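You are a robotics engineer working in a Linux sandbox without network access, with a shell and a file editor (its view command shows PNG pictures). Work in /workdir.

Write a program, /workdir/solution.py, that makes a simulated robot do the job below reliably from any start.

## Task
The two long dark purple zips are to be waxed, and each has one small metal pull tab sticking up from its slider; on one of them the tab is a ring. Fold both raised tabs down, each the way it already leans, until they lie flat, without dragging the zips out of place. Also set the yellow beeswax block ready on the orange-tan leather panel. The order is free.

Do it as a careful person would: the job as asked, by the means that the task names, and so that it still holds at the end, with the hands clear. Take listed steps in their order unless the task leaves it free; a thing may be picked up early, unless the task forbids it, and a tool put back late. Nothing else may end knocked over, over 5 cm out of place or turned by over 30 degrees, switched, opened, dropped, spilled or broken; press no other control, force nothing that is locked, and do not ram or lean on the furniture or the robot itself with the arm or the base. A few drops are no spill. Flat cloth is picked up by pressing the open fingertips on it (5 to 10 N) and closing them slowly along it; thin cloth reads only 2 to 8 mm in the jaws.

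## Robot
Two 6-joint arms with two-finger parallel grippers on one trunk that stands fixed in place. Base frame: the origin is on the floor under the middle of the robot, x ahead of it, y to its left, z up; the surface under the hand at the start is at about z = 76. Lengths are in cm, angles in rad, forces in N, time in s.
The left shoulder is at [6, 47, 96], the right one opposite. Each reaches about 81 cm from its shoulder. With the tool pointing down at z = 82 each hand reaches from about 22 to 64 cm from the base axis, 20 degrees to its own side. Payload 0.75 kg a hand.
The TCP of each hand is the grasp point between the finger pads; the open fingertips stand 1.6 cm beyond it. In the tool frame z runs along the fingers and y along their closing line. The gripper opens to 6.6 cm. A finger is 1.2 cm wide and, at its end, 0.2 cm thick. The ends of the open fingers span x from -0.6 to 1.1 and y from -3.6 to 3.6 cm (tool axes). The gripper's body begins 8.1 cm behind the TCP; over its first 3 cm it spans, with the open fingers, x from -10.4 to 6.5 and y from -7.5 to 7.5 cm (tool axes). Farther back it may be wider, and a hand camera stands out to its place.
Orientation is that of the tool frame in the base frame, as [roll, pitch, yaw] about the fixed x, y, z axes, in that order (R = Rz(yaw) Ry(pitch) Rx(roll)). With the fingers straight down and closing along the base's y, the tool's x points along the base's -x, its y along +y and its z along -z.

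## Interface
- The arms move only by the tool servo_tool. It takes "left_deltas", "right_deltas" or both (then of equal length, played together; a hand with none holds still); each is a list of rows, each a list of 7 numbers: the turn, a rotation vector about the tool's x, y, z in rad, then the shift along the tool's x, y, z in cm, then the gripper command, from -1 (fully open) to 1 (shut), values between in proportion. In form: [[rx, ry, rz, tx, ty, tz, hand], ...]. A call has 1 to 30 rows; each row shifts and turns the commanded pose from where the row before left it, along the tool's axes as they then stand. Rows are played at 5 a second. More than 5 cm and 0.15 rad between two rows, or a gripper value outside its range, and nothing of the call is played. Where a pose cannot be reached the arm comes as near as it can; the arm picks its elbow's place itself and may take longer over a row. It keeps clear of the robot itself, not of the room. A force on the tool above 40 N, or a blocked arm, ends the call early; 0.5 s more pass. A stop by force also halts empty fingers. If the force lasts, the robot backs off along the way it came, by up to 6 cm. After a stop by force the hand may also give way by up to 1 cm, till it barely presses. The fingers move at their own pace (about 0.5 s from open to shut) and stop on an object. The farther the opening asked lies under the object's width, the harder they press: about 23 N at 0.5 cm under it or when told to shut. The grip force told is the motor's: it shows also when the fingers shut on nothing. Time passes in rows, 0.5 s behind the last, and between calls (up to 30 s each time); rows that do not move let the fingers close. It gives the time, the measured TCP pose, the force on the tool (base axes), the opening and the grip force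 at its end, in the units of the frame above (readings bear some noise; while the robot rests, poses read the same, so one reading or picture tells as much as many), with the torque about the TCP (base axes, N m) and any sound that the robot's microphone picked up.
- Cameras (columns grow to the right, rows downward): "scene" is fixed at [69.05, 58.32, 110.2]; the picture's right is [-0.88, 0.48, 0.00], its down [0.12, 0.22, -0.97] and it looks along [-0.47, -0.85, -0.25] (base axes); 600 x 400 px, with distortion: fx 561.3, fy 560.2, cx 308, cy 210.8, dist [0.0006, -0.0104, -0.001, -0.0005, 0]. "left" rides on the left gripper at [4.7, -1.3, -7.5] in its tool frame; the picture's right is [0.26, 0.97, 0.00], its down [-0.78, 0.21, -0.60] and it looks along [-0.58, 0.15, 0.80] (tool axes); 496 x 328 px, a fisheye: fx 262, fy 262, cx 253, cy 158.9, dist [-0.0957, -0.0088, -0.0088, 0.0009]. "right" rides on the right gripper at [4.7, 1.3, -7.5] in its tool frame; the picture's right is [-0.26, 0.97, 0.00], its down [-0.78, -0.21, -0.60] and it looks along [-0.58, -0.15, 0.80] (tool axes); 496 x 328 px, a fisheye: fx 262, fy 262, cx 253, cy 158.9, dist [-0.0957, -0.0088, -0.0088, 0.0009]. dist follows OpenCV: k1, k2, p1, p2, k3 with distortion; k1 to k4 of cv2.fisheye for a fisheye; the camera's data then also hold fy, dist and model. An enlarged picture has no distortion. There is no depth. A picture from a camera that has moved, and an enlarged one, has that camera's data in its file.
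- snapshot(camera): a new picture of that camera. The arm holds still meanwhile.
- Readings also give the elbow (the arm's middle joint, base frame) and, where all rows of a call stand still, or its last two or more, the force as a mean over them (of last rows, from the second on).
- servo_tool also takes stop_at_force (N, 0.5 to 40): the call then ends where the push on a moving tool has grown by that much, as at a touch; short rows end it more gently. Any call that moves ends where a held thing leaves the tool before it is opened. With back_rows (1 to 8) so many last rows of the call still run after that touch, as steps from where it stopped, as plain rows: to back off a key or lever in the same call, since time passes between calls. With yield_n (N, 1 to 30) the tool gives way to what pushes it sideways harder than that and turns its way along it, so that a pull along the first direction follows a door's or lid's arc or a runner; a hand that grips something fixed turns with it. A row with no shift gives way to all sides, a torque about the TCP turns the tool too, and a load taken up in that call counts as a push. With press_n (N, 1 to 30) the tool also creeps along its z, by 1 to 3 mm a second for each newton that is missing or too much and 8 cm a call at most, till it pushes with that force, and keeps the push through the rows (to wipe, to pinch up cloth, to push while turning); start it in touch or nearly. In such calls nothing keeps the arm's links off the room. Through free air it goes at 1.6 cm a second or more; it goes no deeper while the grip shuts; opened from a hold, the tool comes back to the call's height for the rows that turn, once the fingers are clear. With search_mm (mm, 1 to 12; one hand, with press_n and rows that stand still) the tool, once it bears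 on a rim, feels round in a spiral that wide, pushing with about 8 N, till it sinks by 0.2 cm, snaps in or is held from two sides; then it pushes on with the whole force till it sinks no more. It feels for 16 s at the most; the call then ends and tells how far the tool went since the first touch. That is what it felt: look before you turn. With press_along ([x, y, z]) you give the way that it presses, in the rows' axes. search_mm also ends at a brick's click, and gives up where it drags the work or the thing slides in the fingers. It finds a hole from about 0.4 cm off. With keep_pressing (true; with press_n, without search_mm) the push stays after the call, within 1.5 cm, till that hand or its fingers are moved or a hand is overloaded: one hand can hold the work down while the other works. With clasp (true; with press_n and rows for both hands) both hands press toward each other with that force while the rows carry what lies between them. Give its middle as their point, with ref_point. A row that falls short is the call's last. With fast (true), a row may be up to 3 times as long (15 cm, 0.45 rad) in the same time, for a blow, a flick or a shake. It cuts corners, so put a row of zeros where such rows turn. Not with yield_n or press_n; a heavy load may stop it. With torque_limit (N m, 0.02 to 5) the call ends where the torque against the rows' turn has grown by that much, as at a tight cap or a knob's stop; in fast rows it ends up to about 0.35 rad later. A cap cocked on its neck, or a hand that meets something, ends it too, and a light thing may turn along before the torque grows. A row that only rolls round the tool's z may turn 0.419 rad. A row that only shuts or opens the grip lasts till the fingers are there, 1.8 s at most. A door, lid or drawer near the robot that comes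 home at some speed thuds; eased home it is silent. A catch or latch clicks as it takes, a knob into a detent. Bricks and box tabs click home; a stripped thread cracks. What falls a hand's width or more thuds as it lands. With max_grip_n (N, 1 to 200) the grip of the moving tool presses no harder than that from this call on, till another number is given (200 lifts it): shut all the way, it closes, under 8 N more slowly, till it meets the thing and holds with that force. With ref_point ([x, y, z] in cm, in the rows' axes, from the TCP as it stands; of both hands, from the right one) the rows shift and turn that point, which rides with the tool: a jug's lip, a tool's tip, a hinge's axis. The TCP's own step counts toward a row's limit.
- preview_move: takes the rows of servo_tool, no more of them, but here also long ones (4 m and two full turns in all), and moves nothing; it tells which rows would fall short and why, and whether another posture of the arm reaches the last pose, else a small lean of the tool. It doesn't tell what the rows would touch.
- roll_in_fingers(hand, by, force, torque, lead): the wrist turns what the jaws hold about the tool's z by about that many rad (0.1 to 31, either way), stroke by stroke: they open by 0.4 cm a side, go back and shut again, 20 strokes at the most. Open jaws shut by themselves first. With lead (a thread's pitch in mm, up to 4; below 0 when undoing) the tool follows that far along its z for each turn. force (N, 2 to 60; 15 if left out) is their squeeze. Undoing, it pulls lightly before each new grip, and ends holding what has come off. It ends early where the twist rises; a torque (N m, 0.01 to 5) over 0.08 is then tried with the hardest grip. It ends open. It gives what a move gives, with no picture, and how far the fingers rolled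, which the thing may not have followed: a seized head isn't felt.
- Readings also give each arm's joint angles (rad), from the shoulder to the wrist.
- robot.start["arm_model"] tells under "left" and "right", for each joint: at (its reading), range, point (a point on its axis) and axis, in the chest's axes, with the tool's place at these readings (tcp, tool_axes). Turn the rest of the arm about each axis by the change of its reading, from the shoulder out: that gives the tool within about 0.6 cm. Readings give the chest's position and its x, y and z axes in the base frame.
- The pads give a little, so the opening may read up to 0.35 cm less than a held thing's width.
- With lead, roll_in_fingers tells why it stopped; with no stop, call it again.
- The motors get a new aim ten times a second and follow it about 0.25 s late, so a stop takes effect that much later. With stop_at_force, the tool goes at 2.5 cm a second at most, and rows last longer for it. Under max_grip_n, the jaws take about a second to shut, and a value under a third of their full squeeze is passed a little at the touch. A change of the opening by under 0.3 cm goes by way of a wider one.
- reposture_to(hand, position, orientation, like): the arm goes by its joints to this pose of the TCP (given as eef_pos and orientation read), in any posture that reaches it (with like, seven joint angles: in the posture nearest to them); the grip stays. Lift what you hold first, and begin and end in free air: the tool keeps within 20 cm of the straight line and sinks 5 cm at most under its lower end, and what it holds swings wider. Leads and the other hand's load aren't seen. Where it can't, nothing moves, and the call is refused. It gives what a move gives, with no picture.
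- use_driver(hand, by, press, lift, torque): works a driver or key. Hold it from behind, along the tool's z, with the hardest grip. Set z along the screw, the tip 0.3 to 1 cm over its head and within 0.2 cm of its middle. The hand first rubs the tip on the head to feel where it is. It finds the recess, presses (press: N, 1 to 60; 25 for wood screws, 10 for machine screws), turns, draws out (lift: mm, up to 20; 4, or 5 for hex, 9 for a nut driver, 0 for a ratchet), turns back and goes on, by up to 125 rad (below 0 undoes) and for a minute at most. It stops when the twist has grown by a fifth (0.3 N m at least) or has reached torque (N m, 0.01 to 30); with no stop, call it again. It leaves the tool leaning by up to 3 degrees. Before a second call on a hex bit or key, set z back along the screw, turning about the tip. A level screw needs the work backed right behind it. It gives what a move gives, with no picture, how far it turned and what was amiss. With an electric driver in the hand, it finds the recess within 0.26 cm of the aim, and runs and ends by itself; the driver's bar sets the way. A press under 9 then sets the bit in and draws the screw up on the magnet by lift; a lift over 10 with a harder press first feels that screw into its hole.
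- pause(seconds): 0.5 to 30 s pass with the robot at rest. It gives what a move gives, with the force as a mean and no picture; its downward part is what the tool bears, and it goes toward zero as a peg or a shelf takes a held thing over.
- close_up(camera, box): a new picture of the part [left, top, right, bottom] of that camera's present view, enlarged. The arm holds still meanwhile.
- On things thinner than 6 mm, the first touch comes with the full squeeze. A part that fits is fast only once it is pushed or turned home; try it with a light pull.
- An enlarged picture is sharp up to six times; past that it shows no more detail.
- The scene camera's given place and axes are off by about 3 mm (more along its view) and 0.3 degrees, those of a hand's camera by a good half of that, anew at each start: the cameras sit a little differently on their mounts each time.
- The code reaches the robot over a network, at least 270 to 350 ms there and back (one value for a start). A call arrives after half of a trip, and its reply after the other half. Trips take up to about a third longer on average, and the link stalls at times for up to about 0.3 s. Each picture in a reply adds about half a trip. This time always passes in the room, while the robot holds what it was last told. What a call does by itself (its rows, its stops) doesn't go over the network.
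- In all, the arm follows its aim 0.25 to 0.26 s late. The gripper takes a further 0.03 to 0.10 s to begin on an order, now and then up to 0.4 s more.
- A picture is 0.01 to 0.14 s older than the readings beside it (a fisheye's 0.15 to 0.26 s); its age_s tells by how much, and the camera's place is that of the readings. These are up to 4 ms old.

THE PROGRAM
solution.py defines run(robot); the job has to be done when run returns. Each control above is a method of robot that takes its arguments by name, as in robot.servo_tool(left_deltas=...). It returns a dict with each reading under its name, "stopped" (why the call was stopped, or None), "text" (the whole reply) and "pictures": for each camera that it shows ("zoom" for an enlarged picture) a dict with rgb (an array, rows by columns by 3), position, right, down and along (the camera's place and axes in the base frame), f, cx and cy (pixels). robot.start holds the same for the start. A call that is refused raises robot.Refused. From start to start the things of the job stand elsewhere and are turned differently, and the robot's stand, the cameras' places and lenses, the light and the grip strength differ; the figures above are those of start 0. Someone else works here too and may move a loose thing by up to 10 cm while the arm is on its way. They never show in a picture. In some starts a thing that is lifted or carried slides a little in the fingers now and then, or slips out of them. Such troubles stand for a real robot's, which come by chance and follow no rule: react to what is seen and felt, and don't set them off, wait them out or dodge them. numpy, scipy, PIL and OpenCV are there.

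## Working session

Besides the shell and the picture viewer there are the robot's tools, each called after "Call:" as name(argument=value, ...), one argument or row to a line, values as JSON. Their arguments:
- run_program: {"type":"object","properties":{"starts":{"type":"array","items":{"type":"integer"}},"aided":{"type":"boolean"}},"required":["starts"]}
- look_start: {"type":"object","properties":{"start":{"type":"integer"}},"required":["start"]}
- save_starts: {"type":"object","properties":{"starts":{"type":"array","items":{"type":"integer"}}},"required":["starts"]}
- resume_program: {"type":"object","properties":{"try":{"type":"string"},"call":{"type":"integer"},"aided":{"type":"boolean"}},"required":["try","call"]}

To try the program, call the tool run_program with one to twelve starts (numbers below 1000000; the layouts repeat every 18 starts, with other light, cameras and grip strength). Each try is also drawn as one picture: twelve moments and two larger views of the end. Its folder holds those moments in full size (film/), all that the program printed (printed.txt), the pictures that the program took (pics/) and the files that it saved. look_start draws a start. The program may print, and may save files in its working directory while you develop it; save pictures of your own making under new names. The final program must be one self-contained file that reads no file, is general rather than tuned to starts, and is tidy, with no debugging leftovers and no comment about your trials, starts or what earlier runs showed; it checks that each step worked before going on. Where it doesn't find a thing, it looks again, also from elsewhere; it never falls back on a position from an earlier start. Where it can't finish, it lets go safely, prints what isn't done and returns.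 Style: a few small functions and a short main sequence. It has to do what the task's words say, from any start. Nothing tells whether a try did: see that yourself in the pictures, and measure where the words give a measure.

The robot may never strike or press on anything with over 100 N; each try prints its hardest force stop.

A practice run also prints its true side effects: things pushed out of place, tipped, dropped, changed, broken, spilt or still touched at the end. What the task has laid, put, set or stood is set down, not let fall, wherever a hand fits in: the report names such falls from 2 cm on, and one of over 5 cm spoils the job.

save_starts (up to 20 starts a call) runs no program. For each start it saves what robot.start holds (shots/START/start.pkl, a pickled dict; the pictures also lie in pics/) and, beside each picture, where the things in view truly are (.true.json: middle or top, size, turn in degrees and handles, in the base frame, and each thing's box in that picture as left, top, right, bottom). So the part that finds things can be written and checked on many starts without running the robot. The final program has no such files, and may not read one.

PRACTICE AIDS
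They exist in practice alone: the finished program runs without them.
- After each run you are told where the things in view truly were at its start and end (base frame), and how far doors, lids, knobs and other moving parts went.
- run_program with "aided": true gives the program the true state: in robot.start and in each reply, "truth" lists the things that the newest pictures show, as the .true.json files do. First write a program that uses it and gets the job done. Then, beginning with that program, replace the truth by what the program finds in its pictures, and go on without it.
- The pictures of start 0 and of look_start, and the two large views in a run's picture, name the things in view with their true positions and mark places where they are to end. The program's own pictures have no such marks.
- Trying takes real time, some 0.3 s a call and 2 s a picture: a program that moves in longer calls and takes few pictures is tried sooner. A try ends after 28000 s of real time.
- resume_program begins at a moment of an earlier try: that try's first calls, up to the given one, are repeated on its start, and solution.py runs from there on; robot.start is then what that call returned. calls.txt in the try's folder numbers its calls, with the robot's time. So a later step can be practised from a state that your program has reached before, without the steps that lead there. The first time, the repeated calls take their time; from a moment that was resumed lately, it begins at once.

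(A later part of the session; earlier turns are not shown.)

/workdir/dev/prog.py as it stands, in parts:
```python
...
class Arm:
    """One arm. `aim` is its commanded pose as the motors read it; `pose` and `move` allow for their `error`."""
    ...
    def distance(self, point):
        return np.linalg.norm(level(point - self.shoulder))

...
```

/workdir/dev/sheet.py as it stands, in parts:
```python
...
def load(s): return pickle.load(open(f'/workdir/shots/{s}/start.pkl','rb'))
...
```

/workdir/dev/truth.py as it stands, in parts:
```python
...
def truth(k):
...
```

```bash
cd /workdir; cat dev/prog.py
```

```text
"""Fold the raised pull tabs of the two purple zips flat, and set the beeswax on the orange leather panel."""
import itertools
from collections import namedtuple

import cv2
import numpy as np
from scipy import ndimage as ndi
from scipy.optimize import least_squares
from scipy.spatial.transform import Rotation

AHEAD, LEFT, UP = np.eye(3)
TABLE = 76.0                    # height of the work surface
ZIP_TOP = TABLE + 0.5           # height of the zips' teeth, labels and tab hinges
TRAVEL = TABLE + 16.0           # TCP height that clears everything on the table
MIDDLE, SPAN = 50.0 * AHEAD, 36.0       # the square of the table that the arms can work on
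TIP = 1.6                       # from the TCP to the fingertips
JAWS = 6.6                      # between the open fingertips
WRIST = 20.0                    # from the TCP back to the wrist
EASY, STRETCHED = 56.5, 58.5    # from the shoulder to the wrist: at work, and at the most
OPEN, SHUT = -1.0, 1.0

Place = namedtuple("Place", "centre axis")
Transfer = namedtuple("Transfer", "cost arm tilt source target")


class Trouble(Exception):
    """A step that could not be done."""


def require(condition, otherwise):
    if not condition:
        raise Trouble(otherwise)


# ---------------------------------------------------------------- geometry

def unit(v):
    return v / np.linalg.norm(v, axis=-1, keepdims=True)


def level(v):
    return np.array([v[0], v[1], 0.0])


def turn(rotvec):
    return Rotation.from_rotvec(rotvec).as_matrix()


def leaning(heading, tilt):
    """The downward direction, tilted towards the heading."""
    return heading * np.sin(tilt) - UP * np.cos(tilt)


def tool_frame(z, heading):
    """Tool axes with the fingers along z and the hand camera looking towards the heading."""
    x = -unit(heading - z * (heading @ z))
    return np.column_stack([x, np.cross(z, x), z])


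def between(first, last, step):
    """Poses along the straight way from the first to the last."""
    (p0, R0), (p1, R1) = first, last
    spin = Rotation.from_matrix(R0.T @ R1).as_rotvec()
    n = int(max(np.linalg.norm(p1 - p0) / step, np.linalg.norm(spin) / 0.11)) + 1
    return [(p0 + t * (p1 - p0), R0 @ turn(t * spin)) for t in np.arange(1, n + 1) / n]


def level_grid(centre, along, half, step, z):
    """A level square of points: rows follow `along`, columns go to its left."""
    s = np.arange(-half, half, step)
    return level(centre) + z * UP + s[:, None, None] * along + s[:, None] * np.cross(UP, along)


# ---------------------------------------------------------------- pictures

def axes(view):
    return np.column_stack([view["right"], view["down"], view["along"]])


def in_frame(view, origin, R):
    return dict(view, position=(view["position"] - origin) @ R, **{k: view[k] @ R for k in ("right", "down", "along")})


def corrected(view, error):
    """A hand camera's view, with the error of the arm's readings (rotation vector, shift) put right."""
    R, tcp = turn(error[:3]), view["tcp"]
    return dict(view, position=tcp + R @ (view["position"] - tcp) + error[3:],
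                **{k: R @ view[k] for k in ("right", "down", "along")})


def project(view, points):
    q = (points - view["position"]) @ axes(view)
    xy = q[..., :2] / np.maximum(q[..., 2:], 1e-3)
    if "dist" in view:
        r, k = np.linalg.norm(xy, axis=-1, keepdims=True) + 1e-9, view["dist"]
        if view["model"] == "fisheye":
            t = np.arctan(r)
            xy = xy * t / r * np.polyval([*k[::-1], 1.0], t * t)
        else:
            xy = xy * np.polyval([k[1], k[0], 1.0], np.minimum(r * r, 1.0))
    return xy * [view["f"], view.get("fy", view["f"])] + [view["cx"], view["cy"]]


def sample(view, image, points):
    """What the image shows at a grid of points in space; NaN outside the picture."""
    uv = project(view, points).astype(np.float32).reshape(len(points), -1, 2)
    out = cv2.remap(image.astype(np.float32), uv, None, cv2.INTER_LINEAR, borderValue=[np.nan] * 4)
    return out.reshape(points.shape[:-1] + image.shape[2:])


def colours(view, grid):
    """The view's colours at the grid's points, taking the table for white; black outside the picture."""
    rgb = np.nan_to_num(sample(view, ndi.gaussian_filter(view["rgb"].astype(np.float32), (0.8, 0.8, 0)), grid))
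    grey = rgb.min(-1)
    return rgb / np.maximum(np.median(rgb[grey >= 0.8 * np.percentile(grey, 97)], 0), 1)


# ---------------------------------------------------------------- arms

class Arm:
    """One arm. `aim` is its commanded pose as the motors read it; `pose` and `move` allow for their `error`."""

    def __init__(self, robot, hand):
        self.robot, self.hand, self.reply = robot, hand, robot.start
        self.shoulder = np.add(robot.start["chest position"], robot.start["arm_model"][hand]["point"][1])
        self.error, self.grip, self.parked, self.overview = np.zeros(6), OPEN, False, None
        self.aim = self.read()
        self.camera = in_frame(robot.start["pictures"][hand], *self.aim)     # in tool axes
        self.fingertips = np.array([0.0, 0.0, TIP])                          # in tool axes

    def read(self):
        angles = self.reply[self.hand + "_orientation"]
        return np.array(self.reply[self.hand + "_eef_pos"]), Rotation.from_euler("xyz", angles).as_matrix()

    def pose(self):
        p, R = self.read()
        return p + self.error[3:], turn(self.error[:3]) @ R

    def tip(self):
        p, R = self.pose()
        return p + R @ self.fingertips

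    def holds(self, thing):
        return self.grip == SHUT and abs(self.reply[self.hand + "_opening"] - thing.width) < 0.9

    def distance(self, point):
        return np.linalg.norm(level(point - self.shoulder))

    def outward(self, point):
        return unit(level(point - self.shoulder))

    def reaches(self, point, z):
        return np.linalg.norm(point - self.error[3:] - WRIST * z @ turn(self.error[:3]) - self.shoulder) < EASY

    def upright(self, *points):
        """The steepest direction of the fingers with which the TCP reaches the points."""
        for tilt in np.radians(np.arange(46)):
            z = leaning(self.outward(points[0]), tilt)
            if all(self.reaches(p, z) for p in points):
                return z
        raise Trouble("a place is out of reach")

    def play(self, goal, rest=0):
        """Carry the commanded pose straight to the goal, never stretching the arm out."""
        rows, self.parked = [], False
        for p, R in between(self.aim, goal, 2.8):
            (p0, R0), wrist = self.aim, p - WRIST * R[:, 2] - self.shoulder
            self.aim = p - unit(wrist) * max(np.linalg.norm(wrist) - STRETCHED, 0), R
            rows.append([*Rotation.from_matrix(R0.T @ R).as_rotvec(), *(self.aim[0] - p0) @ R0, self.grip])
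        rows = np.array(rows + [[0.0] * 6 + [self.grip]] * rest).tolist()
        for i in range(0, len(rows), 30):
            self.reply = self.robot.servo_tool(**{self.hand + "_deltas": rows[i:i + 30]})
            if self.reply["stopped"]:
                break
        if self.reply["stopped"] or np.linalg.norm(self.read()[0] - self.aim[0]) > 4.5:
            self.aim = self.read()
            raise Trouble(f"the {self.hand} arm was stopped: {self.reply['stopped'] or 'it fell short'}")

    def move(self, p, R, rest=0):
        self.play((p - self.error[3:], turn(-self.error[:3]) @ R), rest)

    def nudge(self, shift):
        self.play((self.aim[0] + shift, self.aim[1]))

    def swing(self, lift):
        """Raise or lower the tool by the shoulder alone, so that no other joint slips and drags it sideways."""
        p, R = self.aim
        T = turn(np.cross(self.outward(p - WRIST * R[:, 2]), UP) * lift / self.distance(p))
        self.play((self.shoulder + T @ (p - self.shoulder), T @ R))

    def set_grip(self, grip):
        self.grip = grip
        self.play(self.aim, rest=4)

    def come_down(self, p, R, over):
        """Arrive from above, so that joint friction does not leave the tool too low."""
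        self.move(p + max(over, 3.0) * UP, R)
        self.move(p, R, rest=2)

    def park(self):
        if not self.parked:
            if self.pose()[0][2] < TABLE + 5:
                self.swing(6.0)
            self.nudge(UP * max(TRAVEL - self.aim[0][2], 0.0))
            self.grip = OPEN
            self.move(self.shoulder + [22.0, -0.28 * self.shoulder[1], 8.0], tool_frame(-UP, AHEAD))
            self.parked = True

    def see(self):
        view = self.robot.snapshot(camera=self.hand)["pictures"][self.hand]
        return corrected(dict(view, tcp=self.read()[0]), self.error)

    def close_up(self, point, half):
        """An enlarged picture of the hand camera round the point, its pose as read."""
        (p, R), size = self.pose(), np.array(self.camera["rgb"].shape[1::-1])
        u, v = np.clip(project(self.camera, (point - p) @ R), half, size - half).astype(int).tolist()
        view = self.robot.close_up(camera=self.hand, box=[u - half, v - half, u + half, v + half])["pictures"]["zoom"]
        return dict(view, hand=self.hand, tcp=self.read()[0])


def glide(arm, goal, way):
    """Bring the fingertips to the goal along a line, in short steps that make up for joint friction."""
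    lag = 0.0
    for _ in range(60):
        rest = goal - arm.tip()
        ahead = rest @ way
        if ahead < 0.08 or (lag > 1.2 and ahead < 0.8):
            return
        require(arm.read()[0][2] - arm.aim[0][2] < 2.8, "something is in the fingers' way")
        stride = min(ahead + 0.05, 0.3 if ahead < 3 else 0.5)
        arm.nudge(stride * way + 0.7 * (rest - ahead * way))
        lag = max(0.0, lag + stride - 2 * (ahead - (goal - arm.tip()) @ way))
    raise Trouble("the fingertips did not get to their goal")


def lookouts(robot, arms):
    """Pictures of the table: the fixed camera's, then the hands' from high above it."""
    yield robot.snapshot(camera="scene")["pictures"]["scene"]
    for y in (-6.0, 6.0, -20.0, 20.0):
        arm = min(arms, key=lambda a: a.distance(y * LEFT))
        arm.move(np.array([30.0, y, TRAVEL + 10]), tool_frame(-UP, AHEAD), rest=2)
        view = arm.see()
        arm.park()
        yield view


# ---------------------------------------------------------------- true camera poses

def features(view, grid):
    """Upright SIFT features of the view laid flat on the grid: their places and descriptors."""
    flat = sample(view, view["rgb"].mean(2), grid)
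    inside = ndi.binary_erosion(np.isfinite(flat), iterations=4).astype(np.uint8)
    grey = (255 * (np.nan_to_num(flat) / 255) ** 0.7).astype(np.uint8)
    sift = cv2.SIFT_create(contrastThreshold=0.015)
    keys = list({k.pt: k for k in sift.detect(grey, inside)}.values())
    require(len(keys) >= 10, "a picture of the zips shows too little")
    for k in keys:
        k.angle = 0
    keys, descriptors = sift.compute(grey, keys)
    places = grid[0, 0] + np.array([k.pt for k in keys]) @ [grid[0, 1] - grid[0, 0], grid[1, 0] - grid[0, 0]]
    return places, np.sqrt(descriptors / descriptors.sum(1, keepdims=True))


def matches(first, second, gate):
    """Places, in two flattened views, of the same features; at most `gate` apart."""
    cost = np.sqrt(np.maximum(2 - 2 * first[1] @ second[1].T, 0))
    cost[np.linalg.norm(first[0][:, None] - second[0], axis=2) > gate] = 2
    j, (best, runner_up) = cost.argmin(1), np.sort(cost, 1)[:, :2].T
    good = (best < np.minimum(0.6, 0.85 * runner_up)) & (cost.argmin(0)[j] == np.arange(len(j)))
    p, q = first[0][good], second[0][j[good]]
    if len(p) >= 8:
        fits = cv2.estimateAffine2D(p[:, :2].copy(), q[:, :2].copy(), ransacReprojThreshold=0.45)[1].ravel() > 0
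        if fits.sum() >= 8:
            return p[fits], q[fits]
    return p[:0], q[:0]


def misfit(errors, views, i, j, rays_i, rays_j, flatness):
    """How far matched rays miss each other, leave the zips' level, and stray from the readings."""
    errors = errors.reshape(-1, 6)
    moved = [corrected(v, e) for v, e in zip(views, errors)]
    places, frames = np.array([v["position"] for v in moved]), np.array([axes(v) for v in moved])
    u, w = np.einsum("nij,nj->ni", frames[i], rays_i), np.einsum("nij,nj->ni", frames[j], rays_j)
    normal, base = np.cross(u, w), places[j] - places[i]
    bu, bw = np.cross(base, u), np.cross(base, w)
    miss = (base * normal).sum(1) / np.sqrt((bu ** 2 + bw ** 2).sum(1)) / 0.001
    height = places[i, 2] + u[:, 2] * (bw * normal).sum(1) / (normal ** 2).sum(1) - ZIP_TOP
    hands = np.array([v["hand"] for v in views])
    shared = np.array([errors[hands == h].mean(0) for h in hands])
    return np.r_[miss / (1 + miss ** 2 / 2) ** 0.35, 3 * np.tanh(height / 0.6) * np.sqrt(flatness / len(i)),
                 (shared / np.repeat([0.15, 0.8], 3)).ravel(), ((errors - shared) / np.repeat([0.015, 0.2], 3)).ravel()]


def align(views, zips):
    """The error of each view's pose, found by making all views of the zips agree."""
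    grid, errors = level_grid(*zips, 8.0, 0.03, ZIP_TOP), np.zeros((len(views), 6))
    for gate, flatness in ((8.0, 300), (2.0, 10), (0.9, 10)):
        moved = [corrected(v, e) for v, e in zip(views, errors)]
        found = [features(v, grid) for v in moved]
        pairs = [(i, j, (p - moved[i]["position"]) @ axes(moved[i]), (q - moved[j]["position"]) @ axes(moved[j]))
                 for i, j in itertools.combinations(range(len(views)), 2)
                 for p, q in zip(*matches(found[i], found[j], gate))]
        require(len(pairs) >= 100, "the pictures of the zips do not fit together")
        i, j, rays_i, rays_j = map(np.array, zip(*pairs))
        errors = least_squares(misfit, errors.ravel(), x_scale=np.tile(np.repeat([0.05, 1.0], 3), len(views)), ftol=1e-4,
                               args=(views, i, j, unit(rays_i), unit(rays_j), flatness)).x.reshape(-1, 6)
    return errors


def find_fingertips(camera, pictures):
    """The point between the open fingers' ends in tool axes, measured since the camera's mounting is inexact."""
    grey, shifts, ends = np.mean([p["rgb"].mean(2) for p in pictures], 0), np.arange(-0.8, 0.8, 0.02), []
    for y in (-JAWS / 2, JAWS / 2):
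        patch = np.array([[[x, y + s, TIP] for s in shifts] for x in np.linspace(-0.1, 0.5, 13)])
        slope = ndi.gaussian_filter1d(np.log(sample(camera, grey + 10, patch)).mean(0), 2, order=1)
        ends.append(y + shifts[np.argmin(slope * y)])
    ray = np.array([0.0, np.mean(ends), TIP]) - camera["position"]
    return camera["position"] + ray * np.clip(JAWS / np.ptp(ends), 0.95, 1.05)


def drift(arm, reference, point):
    """The level shift that brings what the hand camera now shows round the point onto the reference view."""
    grid, view = level_grid(point, AHEAD, 5.0, 0.03, ZIP_TOP), corrected(arm.close_up(point, 120), arm.error)
    seen, known = matches(features(view, grid), features(reference, grid), 1.5)
    return np.median(known - seen, 0) if len(seen) else np.zeros(3)


# ---------------------------------------------------------------- pull tabs

def purpleness(rgb):
    """From 0 to 1: how much more purple each dark point is than the dark things as a whole."""
    top = rgb.max(-1)
    dark = (top > 0) & (top < 0.55) & (rgb.min(-1) > 0.6 * top)
    require(dark.any(), "no zips are in view")
    tinge = ((rgb[..., 0] + rgb[..., 2]) / 2 - rgb[..., 1]) / (top + 0.03)
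    return np.clip((tinge - np.median(tinge[dark])) / 0.12, 0, 1) * dark * (rgb[..., 0] > rgb[..., 1])


def find_zips(view, step=0.25):
    """Roughly where the purple pair begins on the bare table, and the way it runs from there."""
    def strip(image, first, last):
        mean = ndi.uniform_filter(image.astype(float), (round((last - first) / step), round(9 / step)), mode="constant")
        return ndi.shift(mean, (-(first + last) / 2 / step, 0), order=0)

    along = AHEAD
    for radius in (np.inf, 8.0, 8.0):
        grid = level_grid(MIDDLE, along, SPAN, step, TABLE + 0.2)
        rgb = colours(view, grid)
        purple = purpleness(rgb)
        score = strip(purple, 0, 14) * strip(rgb.min(-1) > 0.55, -5, -1) ** 2
        end = grid.reshape(-1, 3)[score.argmax()]
        weight = ndi.gaussian_filter(purple, 2 / step) ** 2 * ndi.binary_erosion(rgb.any(-1), iterations=3)
        weight *= np.linalg.norm(grid - end - 10 * along, axis=2) < radius
        slopes = np.reshape(np.gradient(np.sqrt(rgb.mean(-1))) * weight, (2, -1))
        along = np.linalg.eigh(slopes @ slopes.T)[1][:, 0] @ [along, np.cross(UP, along)]
        along *= np.copysign(1, along[0])
    require(score.max() > 0.1, "the purple zips are not in view")
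    return Place(level(end) + 3.2 * along + ZIP_TOP * UP, along)


def thin_dark(views, grid, heights, step):
    """For points over the grid: how well all views show something dark there that is thin along the zips."""
    points = grid + heights[:, None, None, None] * UP
    tones = []
    for view in views:
        grey = ndi.gaussian_filter(view["rgb"].mean(2), 1.0)
        light = np.nanpercentile(sample(view, grey, grid), 80)
        tones.append(np.nan_to_num(sample(view, grey, points) / light, nan=0.2))
    root = np.sqrt(tones)
    groove = np.minimum(ndi.grey_closing(root, size=(1, 1, int(1.3 / step), 1)) - root, 0.4)
    return np.sqrt(groove).mean(0) ** 2 * np.clip((0.6 - np.sort(tones, 0)[-2]) / 0.25, 0, 1)


def raised_tabs(views, zips, step=0.06):
    """The two clearest plates that lean over the zips, if any: each one's hinge and the way it leans."""
    grid, heights = level_grid(*zips, 7.0, step, ZIP_TOP)[:, ::2], np.arange(0.2, 2.0, step)
    volume = thin_dark(views, grid, heights, step)
    angles = np.radians(np.r_[20:81:2.5, 100:161:2.5])
    scores = np.array([np.mean([np.roll(volume[np.abs(heights - r * np.sin(t)).argmin()], -round(r * np.cos(t) / step), 0)
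                                for r in np.arange(0.6, 1.85, step)], 0) for t in angles])
    scores = ndi.gaussian_filter(scores, (0, 0.7, 2.5)) - ndi.gaussian_filter(scores, (0, 6, 2.5))
    scores[:, abs((grid - zips.centre) @ zips.axis) > 5.0] = 0
    tabs = []
    while scores.max() > 0.023 and len(tabs) < 2:
        k, i, j = np.unravel_index(scores.argmax(), scores.shape)
        tabs.append(Place(grid[i, j], zips.axis * np.sign(np.cos(angles[k]))))
        scores[:, np.linalg.norm(grid - grid[i, j], axis=2) < 3.0] = 0
    return tabs


def side_views(arm, zips):
    """Three low pictures of the zips' ends from the arm's own side, and one from above."""
    centre, along = zips
    side = np.cross(UP, along)
    side *= np.sign(side[1] * arm.shoulder[1])
    spots = [level(centre) + 15.0 * (side * np.cos(t) - along * np.sin(t)) + (TABLE + 6) * UP
             for t in np.radians(np.arange(-30, 36, 5))]
    spots = [p for p in spots if p[0] > 24 and arm.distance(p) < 68]
    require(len(spots) >= 3, "the zips' ends are out of reach")
    views, pictures = [], []
    for p in (spots[0], spots[len(spots) // 2], spots[-1]):
        arm.come_down(p, tool_frame(arm.upright(p), centre - p), over=0 if views else TRAVEL - p[2])
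        views.append(arm.close_up(centre, 80))
        pictures.append(arm.see())
    p = level(centre) + side + (TABLE + 13) * UP
    p -= arm.outward(p) * max(arm.distance(p) - 66, 0)
    arm.come_down(p, tool_frame(arm.upright(p), -side), over=0)
    views.append(arm.close_up(centre, 100))
    arm.fingertips = find_fingertips(arm.camera, pictures + [arm.see()])
    arm.park()
    return views


def survey(arms, zips):
    """Look at the zips' ends from both sides, learn the arms' errors, and find the raised tabs."""
    views = [view for arm in arms for view in side_views(arm, zips)]
    errors = align(views, zips)
    views = [corrected(v, e) for v, e in zip(views, errors)]
    for arm in arms:
        arm.overview, arm.error = [(v, e) for v, e in zip(views, errors) if v["hand"] == arm.hand][-1]
    return raised_tabs(views, zips)


def press(arm, lowest):
    """Lower the tool until its command lies well below it: a push of a few newtons."""
    def lead():
        return arm.read()[0][2] - arm.aim[0][2]

    enough = max(1.5, min(lead() + 0.7, 2.0))
    for _ in range(20):
        if lead() > enough - 0.1 or arm.tip()[2] < lowest:
            return
        arm.swing(-np.clip(enough - lead() - 0.5, 0.3, 1.0))


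def fold(arm, tab):
    """Push the tab over with the shut fingertips, slanting down the way it leans, and press it flat."""
    hinge, lean = tab
    goal, way, side = hinge + 0.9 * lean + 0.2 * UP, unit(0.7 * lean - UP), np.cross(UP, lean)
    start = goal - 8.0 * way
    z = arm.upright(goal + UP, start)
    arm.grip = SHUT
    arm.come_down(start - TIP * z, tool_frame(z, -side * np.sign(side[1] * arm.shoulder[1])), over=TRAVEL - start[2])
    glide(arm, goal - 3.5 * way, way)
    arm.error[3:] += drift(arm, arm.overview, hinge)
    glide(arm, goal, way)
    press(arm, TABLE - 0.4)
    arm.park()


def fold_tabs(robot, arms):
    """Fold what stands up, and look again, until two tabs have been folded and none is left standing."""
    folded = []
    for view in lookouts(robot, arms):
        try:
            zips = find_zips(view)
            for _ in range(4):
                if len(folded) >= 2:
                    zips = Place(np.mean(folded[:2], 0), zips.axis)
                tabs = survey(arms, zips)
                if not tabs:
                    require(len(folded) >= 2, f"only {len(folded)} of the two tabs found")
                    return
                for tab in tabs:
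                    fold(min(arms, key=lambda a: a.distance(tab.centre)), tab)
                    if all(np.linalg.norm(tab.centre - hinge) > 2.5 for hinge in folded):
                        folded.append(tab.centre)
        except Trouble as why:
            print(f"Looking again: {why}.")
            withdraw(arms)
    raise Trouble("both tabs were not seen to go down")


# ---------------------------------------------------------------- beeswax

def waxy(hue, saturation, value):
    """Yellow, or brown in the shade; several masks, since overexposure makes orange look yellow too."""
    vivid = (saturation > np.interp(value, (0.6, 0.95), (0.35, 0.12))) & (hue < 72) & (value > 0.12)
    return [vivid & (hue > np.interp(value, (0.55, 0.8), (28, least))) for least in (36, 45, 54)]


def orange(hue, saturation, value):
    return [(hue > 20) & (hue < 40) & (saturation > 0.48) & (value > 0.5)]


def warm(hue, saturation, value):
    """The orange of the panel, together with the wax and its shadow."""
    return [(hue > 15) & (hue < 72) & (saturation > 0.4)]


Thing = namedtuple("Thing", "name length width heights colour")     # its outline is looked for at these heights
WAX = Thing("the beeswax", 6.0, 4.0, (0.1, 1.95), waxy)
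PANEL = Thing("the orange panel", 13.0, 6.6, (0.2,), orange)


def locate(view, thing, near=MIDDLE, half=SPAN):
    """Where the view shows a patch of the thing's colour and size, or None."""
    step = half / 180
    grid = level_grid(near, AHEAD, half, step, TABLE)
    layers = [cv2.cvtColor(colours(view, grid + h * UP), cv2.COLOR_RGB2HSV) for h in thing.heights]
    masks, fits = [mask.all(0).astype(np.float32) for mask in thing.colour(*np.moveaxis(layers, -1, 0))], []
    around = level_grid(np.zeros(3), AHEAD, (round(0.6 * (thing.length + 2) / step) + 0.5) * step, step, 0) + step / 2
    for angle in np.radians(np.arange(0, 180, 3)):
        axis = turn(angle * UP) @ AHEAD
        outside = np.maximum(abs(around @ axis) - thing.length / 2, abs(around @ np.cross(UP, axis)) - thing.width / 2)
        inner, rim = np.clip(-outside / 0.4, 0, 1), np.clip(outside / 0.4, 0, 1) * (outside < 1.2)
        for mask in masks:
            score = cv2.filter2D(mask, -1, inner / inner.sum() - rim / rim.sum(), borderType=cv2.BORDER_CONSTANT)
            fits.append((score.max(), Place(grid.reshape(-1, 3)[score.argmax()], axis)))
    score, place = max(fits, key=lambda fit: fit[0])
    return place if score > 0.78 else None


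def search(robot, arms, thing):
    for view in lookouts(robot, arms):
        place = locate(view, thing)
        if place:
            return place
    raise Trouble(f"{thing.name} was not found")


def grasp_pose(place, tilt):
    """The TCP's pose with the fingertips on the long sides of the wax, just clear of the table."""
    z = leaning(place.axis, tilt)
    return level(place.centre) + (TABLE + 0.55 + np.sin(tilt)) * UP - TIP * z, tool_frame(z, place.axis)


def transfers(arm, wax, centre, axis):
    """The ways for one arm to take the wax level to the centre; little tilt and lying along the axis cost least."""
    source = Place(wax.centre, wax.axis * np.copysign(1, wax.axis @ arm.outward(wax.centre)))
    for angle in np.radians(np.arange(-90, 90, 10)):
        heading = turn(angle * UP) @ axis
        target = Place(centre, heading * np.copysign(1, heading @ (arm.outward(centre) + 0.3 * source.axis)))
        for tilt in np.radians(np.arange(0, 41, 4)):
            if all(arm.reaches(p, R[:, 2]) for p, R in (grasp_pose(source, tilt), grasp_pose(target, tilt))):
                yield Transfer(tilt + 0.5 * abs(angle) + arm.distance(centre) / 1000, arm, tilt, source, target)
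                break


def plan(arms, wax, panel):
    """The best transfer to the panel, or else to a place on the way from which the other arm can go on."""
    direct = [t for arm in arms for t in transfers(arm, wax, *panel)]
    if direct:
        return min(direct, key=lambda t: t.cost)
    relays = [(first.tilt + second.cost, first)
              for one, other in (arms, arms[::-1]) for share in (0.0, 0.25, 0.5)
              for first in transfers(one, wax, wax.centre + share * (panel.centre - wax.centre), panel.axis)
              for second in transfers(other, first.target, *panel)]
    require(relays, "the beeswax or the panel is out of reach")
    return min(relays, key=lambda relay: relay[0])[1]


def inspect(arms, wax, panel):
    """Hover as for the grasp until the wax is seen where it was expected: its place, and that view."""
    for _ in range(4):
        _, arm, tilt, source, _ = plan(arms, wax, panel)
        for other in arms:
            if other is not arm:
                other.park()
        p, R = grasp_pose(source, tilt)
        arm.come_down(p + 10.0 * UP - (5.0 + 10.0 * np.tan(tilt)) * source.axis, R, over=4.0)
        view = arm.see()
        expected, wax = wax, locate(view, WAX, wax.centre, 14.0)
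        require(wax, "the beeswax is not where it was")
        if np.linalg.norm(wax.centre - expected.centre) < 2.0 and abs(wax.axis @ expected.axis) > 0.95:
            return wax, view
    raise Trouble("the beeswax does not stay in one place")


def carry(arm, p, R):
    """Take the tool to the pose at the height it has, making up for joint friction on the way."""
    lead = (arm.aim[0] - arm.read()[0]) * UP
    for p, R in between(arm.pose(), (p, R), 1.5):
        arm.move(p + lead, R)
        require(arm.holds(WAX), "the beeswax slipped out")
        lead += 0.8 * (p - arm.pose()[0]) * UP


def set_down(arm):
    """Lower what is held until it bears on something, ease the push, and open the fingers."""
    press(arm, TABLE - 0.4)
    arm.swing(1.2)
    arm.set_grip(OPEN)


def transfer(arms, step):
    """Pick the wax up, carry it low over the table, and set it down."""
    _, arm, tilt, source, target = step
    for other in arms:
        if other is not arm:
            other.park()
    p, R = grasp_pose(source, tilt)
    arm.come_down(p + 5.0 * UP, R, over=5.0)
    glide(arm, p + TIP * R[:, 2], -UP)
    arm.set_grip(SHUT)
    require(arm.holds(WAX), "the fingers missed the beeswax")
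    height = arm.pose()[0][2]
    for _ in range(10):
        if arm.pose()[0][2] < height + 2.7:
            arm.swing(0.8)
    p, R = grasp_pose(target, tilt)
    p[2] = height + 1.0
    carry(arm, p + 2.7 * UP, R)
    glide(arm, p + R @ arm.fingertips, -UP)
    set_down(arm)
    arm.park()


def margin(wax, panel):
    """How far the wax's middle lies inside the panel's nearest edge."""
    offset = wax.centre - panel.centre
    return min(PANEL.length / 2 - abs(offset @ panel.axis), PANEL.width / 2 - abs(offset @ np.cross(UP, panel.axis)))


def set_wax(robot, arms):
    """Move the wax until it is seen to lie well on the panel."""
    wax = panel = None
    for attempt in range(8):
        try:
            panel = (locate(next(lookouts(robot, arms)), PANEL) or panel) if panel else search(robot, arms, PANEL)
            wax, view = inspect(arms, wax or search(robot, arms, WAX), panel)
            panel = locate(view, PANEL._replace(colour=warm), panel.centre, 11.0) or panel
            if margin(wax, panel) > (WAX.width / 2 if attempt < 4 else 1.0):
                return
            step = plan(arms, wax, panel)
            transfer(arms, step)
            wax = step.target
        except Trouble as why:
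            print(f"Looking again: {why}.")
            withdraw(arms)
            wax = None
    raise Trouble("it was not seen to lie there")


# ---------------------------------------------------------------- the job

def withdraw(arms):
    """Set down whatever is held, and take both hands clear of the table."""
    for arm in arms:
        for _ in range(3):
            try:
                if arm.grip == SHUT and arm.reply[arm.hand + "_opening"] > 1.0:
                    set_down(arm)
                arm.park()
                break
            except Trouble as why:
                print(f"Withdrawing: {why}.")


def run(robot):
    arms = [Arm(robot, "right"), Arm(robot, "left")]
    withdraw(arms)
    for job, step in (("folding the two tabs flat", fold_tabs), ("setting the beeswax on the panel", set_wax)):
        try:
            step(robot, arms)
            print(f"Done: {job}.")
        except (Trouble, robot.Refused) as why:
            print(f"NOT done: {job} ({why}).")
        withdraw(arms)
```

```bash
cd /workdir; cat dev/hooks.py; cat dev/mk.sh; cat dev/truth.py; ls dev; cat dev/folds.py
```

```text
# ---- development hooks
import pickle as _pk
np.set_printoptions(precision=2, suppress=True, linewidth=170)
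_LOG = []
_TR = open('trace.txt', 'w')
def _fmt(x):
    if isinstance(x, Transfer): return f"T({x.arm.hand} tilt {np.degrees(x.tilt):.0f} {_fmt(x.source)} -> {_fmt(x.target)})"
    if isinstance(x, Place): return f"({x.centre[0]:.2f},{x.centre[1]:.2f},{np.degrees(np.arctan2(x.axis[1], x.axis[0])):.0f})"
    if isinstance(x, (list, tuple)): return '[' + ' '.join(_fmt(y) for y in x) + ']'
    if isinstance(x, dict): return 'view'
    return str(x)
def _wrap(name, show=True):
    f = globals()[name]
    def g(*a, **k):
        print('>>', name, file=_TR)
        r = f(*a, **k)
        print('<<', name, _fmt(r), file=_TR); _TR.flush()
        if show: print(name, a[1].name[4:7] if name == 'locate' else '', _fmt(r))
        if name == 'align': _LOG.append(dict(views=a[0], zips=tuple(a[1]), errors=r))
        if name == 'find_fingertips': _LOG.append(dict(camera=a[0], pictures=[p['rgb'] for p in a[1]], tips=r))
        if name == 'locate': _LOG.append(dict(view=a[0], thing=a[1].name, args=a[2:], found=r and tuple(r)))
        return r
    globals()[name] = g
for _n in ('raised_tabs', 'drift'): _wrap(_n)
for _n in ('find_zips', 'locate', 'find_fingertips', 'align', 'glide', 'press', 'carry', 'fold', 'transfer', 'plan', 'side_views'): _wrap(_n, False)
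_play = Arm.play
def _play2(self, goal, rest=0):
    try: _play(self, goal, rest)
    finally:
        r, h = self.reply, self.hand
        tr = [(t['name'][:5], t.get('now', t.get('yaw')), t.get('pivot', t['centre'])) for t in r.get('truth', [])
              if t['name'] in ('zip pull', 'beeswax block') and np.linalg.norm(np.array(t['centre']) - self.tip()) < 3.2]
        print(f"{r['t']:.0f}", h[0], self.tip(), self.aim[0] - self.read()[0], r[h + '_force'], r[h + '_opening'], r['stopped'] or '', tr or '', file=_TR)
Arm.play = _play2
_run = run
def run(robot):
    try: _run(robot)
    finally:
        _TR.close(); _pk.dump(_LOG, open('log.pkl', 'wb'))

_cu = Arm.close_up
def _cu2(self, point, half):
    v = _cu(self, point, half)
    if half > 100: _LOG.append(dict(near=corrected(v, self.error), ref=self.overview, point=point, tip=self.tip()))
    return v
Arm.close_up = _cu2
cat /workdir/dev/prog.py /workdir/dev/hooks.py > /workdir/solution.py
import json,numpy as np
def things(k):
    T=[]
    for c in ('scene','left','right'):
        T+=json.load(open(f'/workdir/shots/{k}/pics/000_{c}.true.json'))['things']
    return T
PAN={0:(54.8,-19.9,-159),1:(55.8,-8.8,-36),2:(54.4,-8.4,-60),3:(45.4,-21.6,77),4:(59.5,-13.2,-166),5:(52.8,-16.6,152),6:(52,-9.3,119),7:(55.9,-11,-79),8:(48.6,-15.1,158),9:(47.8,-11.7,-165),10:(50,-18,-67),11:(54.7,-21,110),12:(41.9,-13.7,-172),13:(46.8,-20.4,-124),14:(61.3,-15.8,-129),15:(53.4,-17.3,113),16:(58.7,-19.5,48),17:(50.2,-15.4,-65)}
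def truth(k):
    T=things(k%18)
    H={tuple(t['pivot']):t for t in T if t['name']=='zip pull' and t['now']>30}
    H=sorted(H.values(),key=lambda t:t['centre'][2])
    w=[t for t in T if t['name']=='beeswax block'][0]
    b=-np.array(H[0]['axis']); b[2]=0; b/=np.linalg.norm(b); a=np.cross(b,[0,0,1.])
    p=PAN[k%18]
    return dict(hinges=np.array([t['pivot'] for t in H]),a=a,b=b,wax=np.array(w['centre']),wyaw=w['yaw'],panel=np.array([p[0],p[1],76.15]),pyaw=p[2]+90)
al11.pkl
al13.pkl
al14.pkl
al16.pkl
al17.pkl
al2.pkl
al3.pkl
al5.pkl
al6.pkl
al7.pkl
ba.py
base.py
carve.py
col.py
core.py
det.py
find.py
find2.py
find3.py
find4.py
folds.py
hooks.py
ims.pkl
loc_views.py
mk.sh
near.py
o2
o3
o4
prog.py
prog_v1.py
rect.py
sheet.py
sheet0.png
sheet12.png
sheet15.png
sheet3.png
sheet6.png
sheet9.png
show.py
t2.py
t3.py
t_laden.py
t_loc.py
t_tabs.py
t_tips.py
tips.py
truth.py
v.png
wx.py
wx2.py
import sys,re,ast,numpy as np
E={'ring':[],'tab':[]}
for r in sys.argv[1:]:
    L=open(r+'/trace.txt').read().split('\n')
    tabs=None;k=0;out=[]
    for i,l in enumerate(L):
        if l.startswith('<< raised_tabs') and '(' in l:
            tabs=[tuple(map(float,x.split(','))) for x in re.findall(r'\(([^)]*)\)',l)];k=0
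        if l.startswith('>> fold'): f0=i
        if l.startswith('<< press') and tabs and k<len(tabs):
            t=tabs[k];k+=1
            a=np.array([np.cos(np.radians(t[2])),np.sin(np.radians(t[2]))]); b=np.array([-a[1],a[0]])
            R=[]
            for m in L[f0:i]:
                if m[0] in '<>' or '[(' not in m: continue
                tip=np.array(re.findall(r'\[([^\]]*)\]',m)[0].split(),float)
                tr=min(ast.literal_eval(m[m.index('[('):]),key=lambda x:np.hypot(x[2][0]-t[0],x[2][1]-t[1]))
                R.append([(tip[:2]-t[:2])@a,tip[2],tr[1],tr[2][2]])
            if not R: continue
            R=np.array(R); ring='ring' if (abs(abs(t[2])-180)<20) or t[2]>100 else 'tab'
            fl=R[R[:,2]<0.5]
            zf=fl[0,1] if len(fl) else R[-1,1]
            m=(R[:,2]>12)&(R[:,2]<50)
            e=(R[m,1]-zf)/np.tan(np.radians(R[m,2]))-0.2-R[m,0]
            em=np.median(e) if len(e) else np.nan
            E[ring].append(em)
            out.append(f"{ring:4} e={em:5.2f} n{m.sum()} sd{np.std(e) if len(e) else 0:.2f} d={R[-1,0]:.2f} true {R[-1,0]+em:.2f} zf{zf:.2f} end {R[-1,2]:4} hz{R[:,3].max()}")
    print(r[5:].ljust(13),' | '.join(sorted(out)))
for k,v in E.items(): print(k,np.nanmean(v).round(2),np.nanstd(v).round(2))
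```

```bash
cd /workdir; python dev/folds.py runs/015_*; cat runs/015_start20/printed.txt; grep -n "plan\|locate" runs/015_start20/trace.txt | head -30; ls runs/015_start20 runs/015_start20/film
```

```text
015_start20   ring e=-0.02 n4 sd0.08 d=1.03 true 1.01 zf76.65 end -0.1 hz76.5 | tab  e=-0.22 n2 sd0.01 d=1.21 true 0.99 zf76.64 end -0.1 hz76.5
015_start26   ring e= 0.08 n3 sd0.08 d=0.97 true 1.05 zf76.51 end -0.1 hz76.5 | tab  e=-0.02 n2 sd0.01 d=1.04 true 1.02 zf76.53 end -0.1 hz76.5
015_start31   ring e= 0.10 n2 sd0.06 d=0.87 true 0.97 zf76.46 end -0.1 hz76.5 | tab  e= 0.08 n2 sd0.00 d=1.22 true 1.30 zf76.54 end -0.2 hz76.5
015_start41   ring e= 0.04 n2 sd0.05 d=0.93 true 0.96 zf76.69 end -0.1 hz76.5 | tab  e= 0.02 n2 sd0.03 d=1.08 true 1.10 zf76.66 end -0.1 hz76.5
015_start46   ring e=-0.10 n3 sd0.04 d=0.96 true 0.86 zf76.52 end -0.1 hz76.5 | tab  e=-0.03 n2 sd0.05 d=1.19 true 1.16 zf76.42 end -0.2 hz76.5
015_start49   ring e=-0.21 n1 sd0.00 d=0.92 true 0.70 zf76.48 end -0.1 hz76.5 | tab  e= 0.19 n3 sd0.01 d=1.15 true 1.34 zf76.55 end -0.2 hz76.5
015_start58   ring e= 0.06 n3 sd0.01 d=1.07 true 1.12 zf76.46 end -0.1 hz76.5 | tab  e=-0.52 n2 sd0.03 d=1.02 true 0.50 zf76.45 end -0.0 hz76.5
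015_start9    ring e=-0.32 n2 sd0.08 d=0.96 true 0.64 zf76.39 end -0.0 hz76.5 | tab  e= 0.18 n4 sd0.06 d=0.93 true 1.11 zf76.31 end -0.1 hz76.5
ring -0.05 0.14
tab -0.04 0.22
raised_tabs  [(59.34,13.64,134) (58.24,6.86,-46)]
drift  [0.01 0.11 0.  ]
drift  [ 0.01 -0.06  0.  ]
raised_tabs  []
Done: folding the two tabs flat.
Looking again: the beeswax or the panel is out of reach.
Looking again: the beeswax or the panel is out of reach.
Looking again: the beeswax or the panel is out of reach.
Looking again: the beeswax or the panel is out of reach.
Looking again: the beeswax or the panel is out of reach.
Looking again: the beeswax or the panel is out of reach.
Looking again: the beeswax or the panel is out of reach.
Looking again: the beeswax or the panel is out of reach.
NOT done: setting the beeswax on the panel (it was not seen to lie there).
166:>> locate
167:<< locate (55.00,-8.80,30)
168:>> locate
169:<< locate (52.20,-1.00,99)
170:>> plan
171:>> locate
172:<< locate (55.00,-8.80,30)
173:>> locate
174:<< locate (52.20,-1.00,99)
175:>> plan
176:>> locate
177:<< locate (55.00,-8.80,30)
178:>> locate
179:<< locate (52.20,-1.00,99)
180:>> plan
181:>> locate
182:<< locate (55.00,-8.80,30)
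183:>> locate
184:<< locate (52.20,-1.00,99)
185:>> plan
186:>> locate
187:<< locate (55.00,-8.80,30)
188:>> locate
189:<< locate (52.20,-1.00,99)
190:>> plan
191:>> locate
192:<< locate (55.00,-8.80,30)
193:>> locate
194:<< locate (52.20,-1.00,99)
195:>> plan
runs/015_start20:
calls.txt
film
film.png
log.pkl
pics
printed.txt
solution.py
trace.txt

runs/015_start20/film:
00_0s.png
01_19s.png
02_41s.png
03_80s.png
04_103s.png
05_133s.png
06_168s.png
07_214s.png
08_238s.png
09_247s.png
10_253s.png
11_258s.png
```

```bash
cd /workdir; cat > dev/t_reach.py <<'EOF'
import sys,pickle,numpy as np
sys.path.insert(0,'dev')
import prog as P, truth as T
class Rb: pass
for k in range(18):
    t=T.truth(k)
    rb=Rb(); rb.start=pickle.load(open(f'shots/{k}/start.pkl','rb'))
    arms=[P.Arm(rb,'right'),P.Arm(rb,'left')]
    print(k,t['wax'][:2].round(1),round(t['wyaw']),t['panel'][:2],t['pyaw'],[round(a.distance(t['wax']),1) for a in arms],[round(a.distance(t['panel']),1) for a in arms],arms[0].shoulder.round(1), t['hinges'][:,:2].round(1).tolist())
EOF
python dev/t_reach.py; cat shots/2/pics/000_scene.true.json | head -c 2500
```

```text
0 [ 40.1 -23.9] -55 [ 54.8 -19.9] -69 [np.float64(41.2), np.float64(78.7)] [np.float64(55.8), np.float64(82.8)] [  6. -47.  96.] [[36.4, -4.1], [32.4, 1.3]]
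1 [46.6  3.3] -42 [55.8 -8.8] 54 [np.float64(64.6), np.float64(59.6)] [np.float64(62.7), np.float64(74.8)] [  6. -47.  96.] [[58.2, 6.7], [59.2, 13.4]]
2 [43.4  0.6] 106 [54.4 -8.4] 30 [np.float64(60.5), np.float64(59.6)] [np.float64(61.9), np.float64(73.6)] [  6. -47.  96.] [[58.2, 6.7], [59.2, 13.4]]
3 [ 31.2 -20.6] 125 [ 45.4 -21.6] 167 [np.float64(36.5), np.float64(72.1)] [np.float64(46.9), np.float64(79.1)] [  6. -47.  96.] [[36.4, -4.1], [32.4, 1.3]]
4 [43.8 -1.9] -99 [ 59.5 -13.2] -76 [np.float64(58.8), np.float64(61.8)] [np.float64(63.3), np.float64(80.5)] [  6. -47.  96.] [[58.2, 6.7], [59.2, 13.4]]
5 [ 36.7 -17.4] -36 [ 52.8 -16.6] 242 [np.float64(42.6), np.float64(71.3)] [np.float64(55.8), np.float64(79.0)] [  6. -47.  96.] [[36.4, -4.1], [32.4, 1.3]]
6 [41.4 -2.9] 135 [52.  -9.3] 209 [np.float64(56.6), np.float64(61.2)] [np.float64(59.5), np.float64(72.7)] [  6. -47.  96.] [[58.2, 6.7], [59.2, 13.4]]
7 [45.8 -4.3] 62 [ 55.9 -11. ] 11 [np.float64(58.4), np.float64(64.9)] [np.float64(61.5), np.float64(76.5)] [  6. -47.  96.] [[58.2, 6.7], [59.2, 13.4]]
8 [ 39.4 -14.4] -148 [ 48.6 -15.1] 248 [np.float64(46.7), np.float64(69.9)] [np.float64(53.2), np.float64(75.3)] [  6. -47.  96.] [[36.4, 0.9], [32.4, 6.3]]
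9 [38.8 -9.7] -80 [ 47.8 -11.7] -75 [np.float64(49.7), np.float64(65.5)] [np.float64(54.7), np.float64(72.1)] [  6. -47.  96.] [[36.4, 0.9], [32.4, 6.3]]
10 [ 32.9 -16.9] 2 [ 50. -18.] 23 [np.float64(40.3), np.float64(69.3)] [np.float64(52.7), np.float64(78.5)] [  6. -47.  96.] [[36.4, -4.1], [32.4, 1.3]]
11 [ 43.3 -19. ] 16 [ 54.7 -21. ] 200 [np.float64(46.7), np.float64(75.8)] [np.float64(55.2), np.float64(83.6)] [  6. -47.  96.] [[41.4, -4.1], [37.4, 1.3]]
12 [ 33.4 -13.2] -106 [ 41.9 -13.7] -82 [np.float64(43.5), np.float64(66.1)] [np.float64(49.0), np.float64(70.5)] [  6. -47.  96.] [[36.4, 0.9], [32.4, 6.3]]
13 [ 31.6 -20.4] -164 [ 46.8 -20.4] -34 [np.float64(36.9), np.float64(72.1)] [np.float64(48.7), np.float64(78.8)] [  6. -47.  96.] [[36.4, -9.1], [32.4, -3.7]]
14 [ 48.5 -11.4] -36 [ 61.3 -15.8] -39 [np.float64(55.4), np.float64(72.2)] [np.float64(63.5), np.float64(83.7)] [  6. -47.  96.] [[58.2, 6.7], [59.2, 13.4]]
15 [ 41.4 -14.9] -132 [ 53.4 -17.3] 203 [np.float64(47.8), np.float64(71.3)] [np.float64(55.9), np.float64(79.9)] [  6. -47.  96.] [[36.4, -4.1], [32.4, 1.3]]
16 [43.2 -2.2] -80 [ 58.7 -19.5] 138 [np.float64(58.2), np.float64(61.7)] [np.float64(59.4), np.float64(84.8)] [  6. -47.  96.] [[58.2, 6.7], [59.2, 13.4]]
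17 [ 35.4 -14.2] 28 [ 50.2 -15.4] 25 [np.float64(44.0), np.float64(67.9)] [np.float64(54.3), np.float64(76.5)] [  6. -47.  96.] [[41.4, -4.1], [37.4, 1.3]]
{"time_s": 0.0, "things": [{"name": "zip pull", "centre": [58.5, 6.4, 77.2], "moves": "turns", "axis": [-0.72, -0.7, 0.0], "pivot": [58.2, 6.7, 76.5], "now": 60.0, "shut_open": [0.0, 165.0], "box": [365, 339, 375, 352]}, {"name": "zip pull", "centre": [58.9, 13.7, 77.3], "moves": "turns", "axis": [0.76, 0.65, 0.03], "pivot": [59.2, 13.4, 76.5], "now": 60.0, "shut_open": [0.0, 165.0], "box": [432, 334, 443, 352]}, {"name": "beeswax block", "centre": [43.4, 0.6, 77.0], "size": [6.0, 4.0, 2.0], "yaw": 106.0, "tilt": 0, "foot_top_z": [76.0, 78.0], "box": [273, 283, 325, 312]}, {"name": "stiff leather panel", "centre": [54.4, -8.4, 76.1], "size": [6.6, 13.0, 0.3], "yaw": -60.0, "tilt": 0, "foot_top_z": [76.0, 76.3], "box": [180, 318, 287, 379]}, {"name": "stiff leather panel", "centre": [38.5, -12.4, 76.1], "size": [6.6, 13.0, 0.3], "yaw": -139.0, "tilt": 0, "foot_top_z": [76.0, 76.3], "box": [148, 276, 249, 315]}, {"name": "felt dauber", "centre": [37.1, -25.1, 78.7], "size": [3.6, 3.6, 5.4], "yaw": -135.0, "tilt": 0, "foot_top_z": [76.0, 81.4], "box": [90, 256, 120, 300]}, {"name": "stiff leather panel", "centre": [49.9, -23.7, 76.1], "size": [6.6, 13.0, 0.3], "yaw": -130.0, "tilt": 0, "foot_top_z": [76.0, 76.3], "box": [29, 311, 156, 368]}, {"name": "nail brush", "centre": [46.3, -34.3, 77.7], "size": [9.5, 3.6, 3.4], "yaw": -45.0, "tilt": 0, "foot_top_z": [76.0, 79.4], "box": [-14, 290, 50, 341]}, {"name": "zip tape", "centre": [57.8, 7.1, 76.2], "moves": "turns", "axis": [-0.76, -0.65, 0.0], "pivot": [59.9, 4.9, 76.1], "now": 0.0, "shut_open": [0.0, 100.0], "box": [348, 335, 400, 367]}, {"name": "zip slider", "centre":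 [58.1, 6.9, 76.2], "handles": [[58.1, 6.9, 76.4]], "moves": "slides", "axis": [0.7, -0.72, 0.0], "now": 0.0, "shut_open": [0.0, 31.2], "box": [368, 347, 379, 355]}, {"name": "zip tape", "centre": [61.9, 2.6, 76.1], "moves": "turns", "axis": [-0.8, -0.61, 0.0], "pivot": [63.6, 0.2, 76.1], "now": 0.0, "shut_open": [0.0, 100.0], "box": [309, 355, 372, 388]}, {"name": "zip tape", "centre": [58.4, 11.0, 76.4], "moves": "turns", "axis": [-0.7, -0.71, 0.0], "pivot": [61.2, 8.4, 76.3], "now": 0.0, "shut_open": [0.0, 100.0], "box": [384, 326, 440, 368]}, {"name": "zip tape", "centre": [65.6, -2.1, 76.2], "moves": "turns", "axis": [-0.78, -0.63, 0.0], "pivot": [67.3, -4.5, 76.1], "now": -0.0, "shut_open": [0.0, 100.0], "box": [265, 377, 332, 412]}, {"name": "zip tape", "centre": [63.2, 6.0, 76.3], "moves": "turns", "axis": [-0.76, -0.65, 0.0], "pivot"
```

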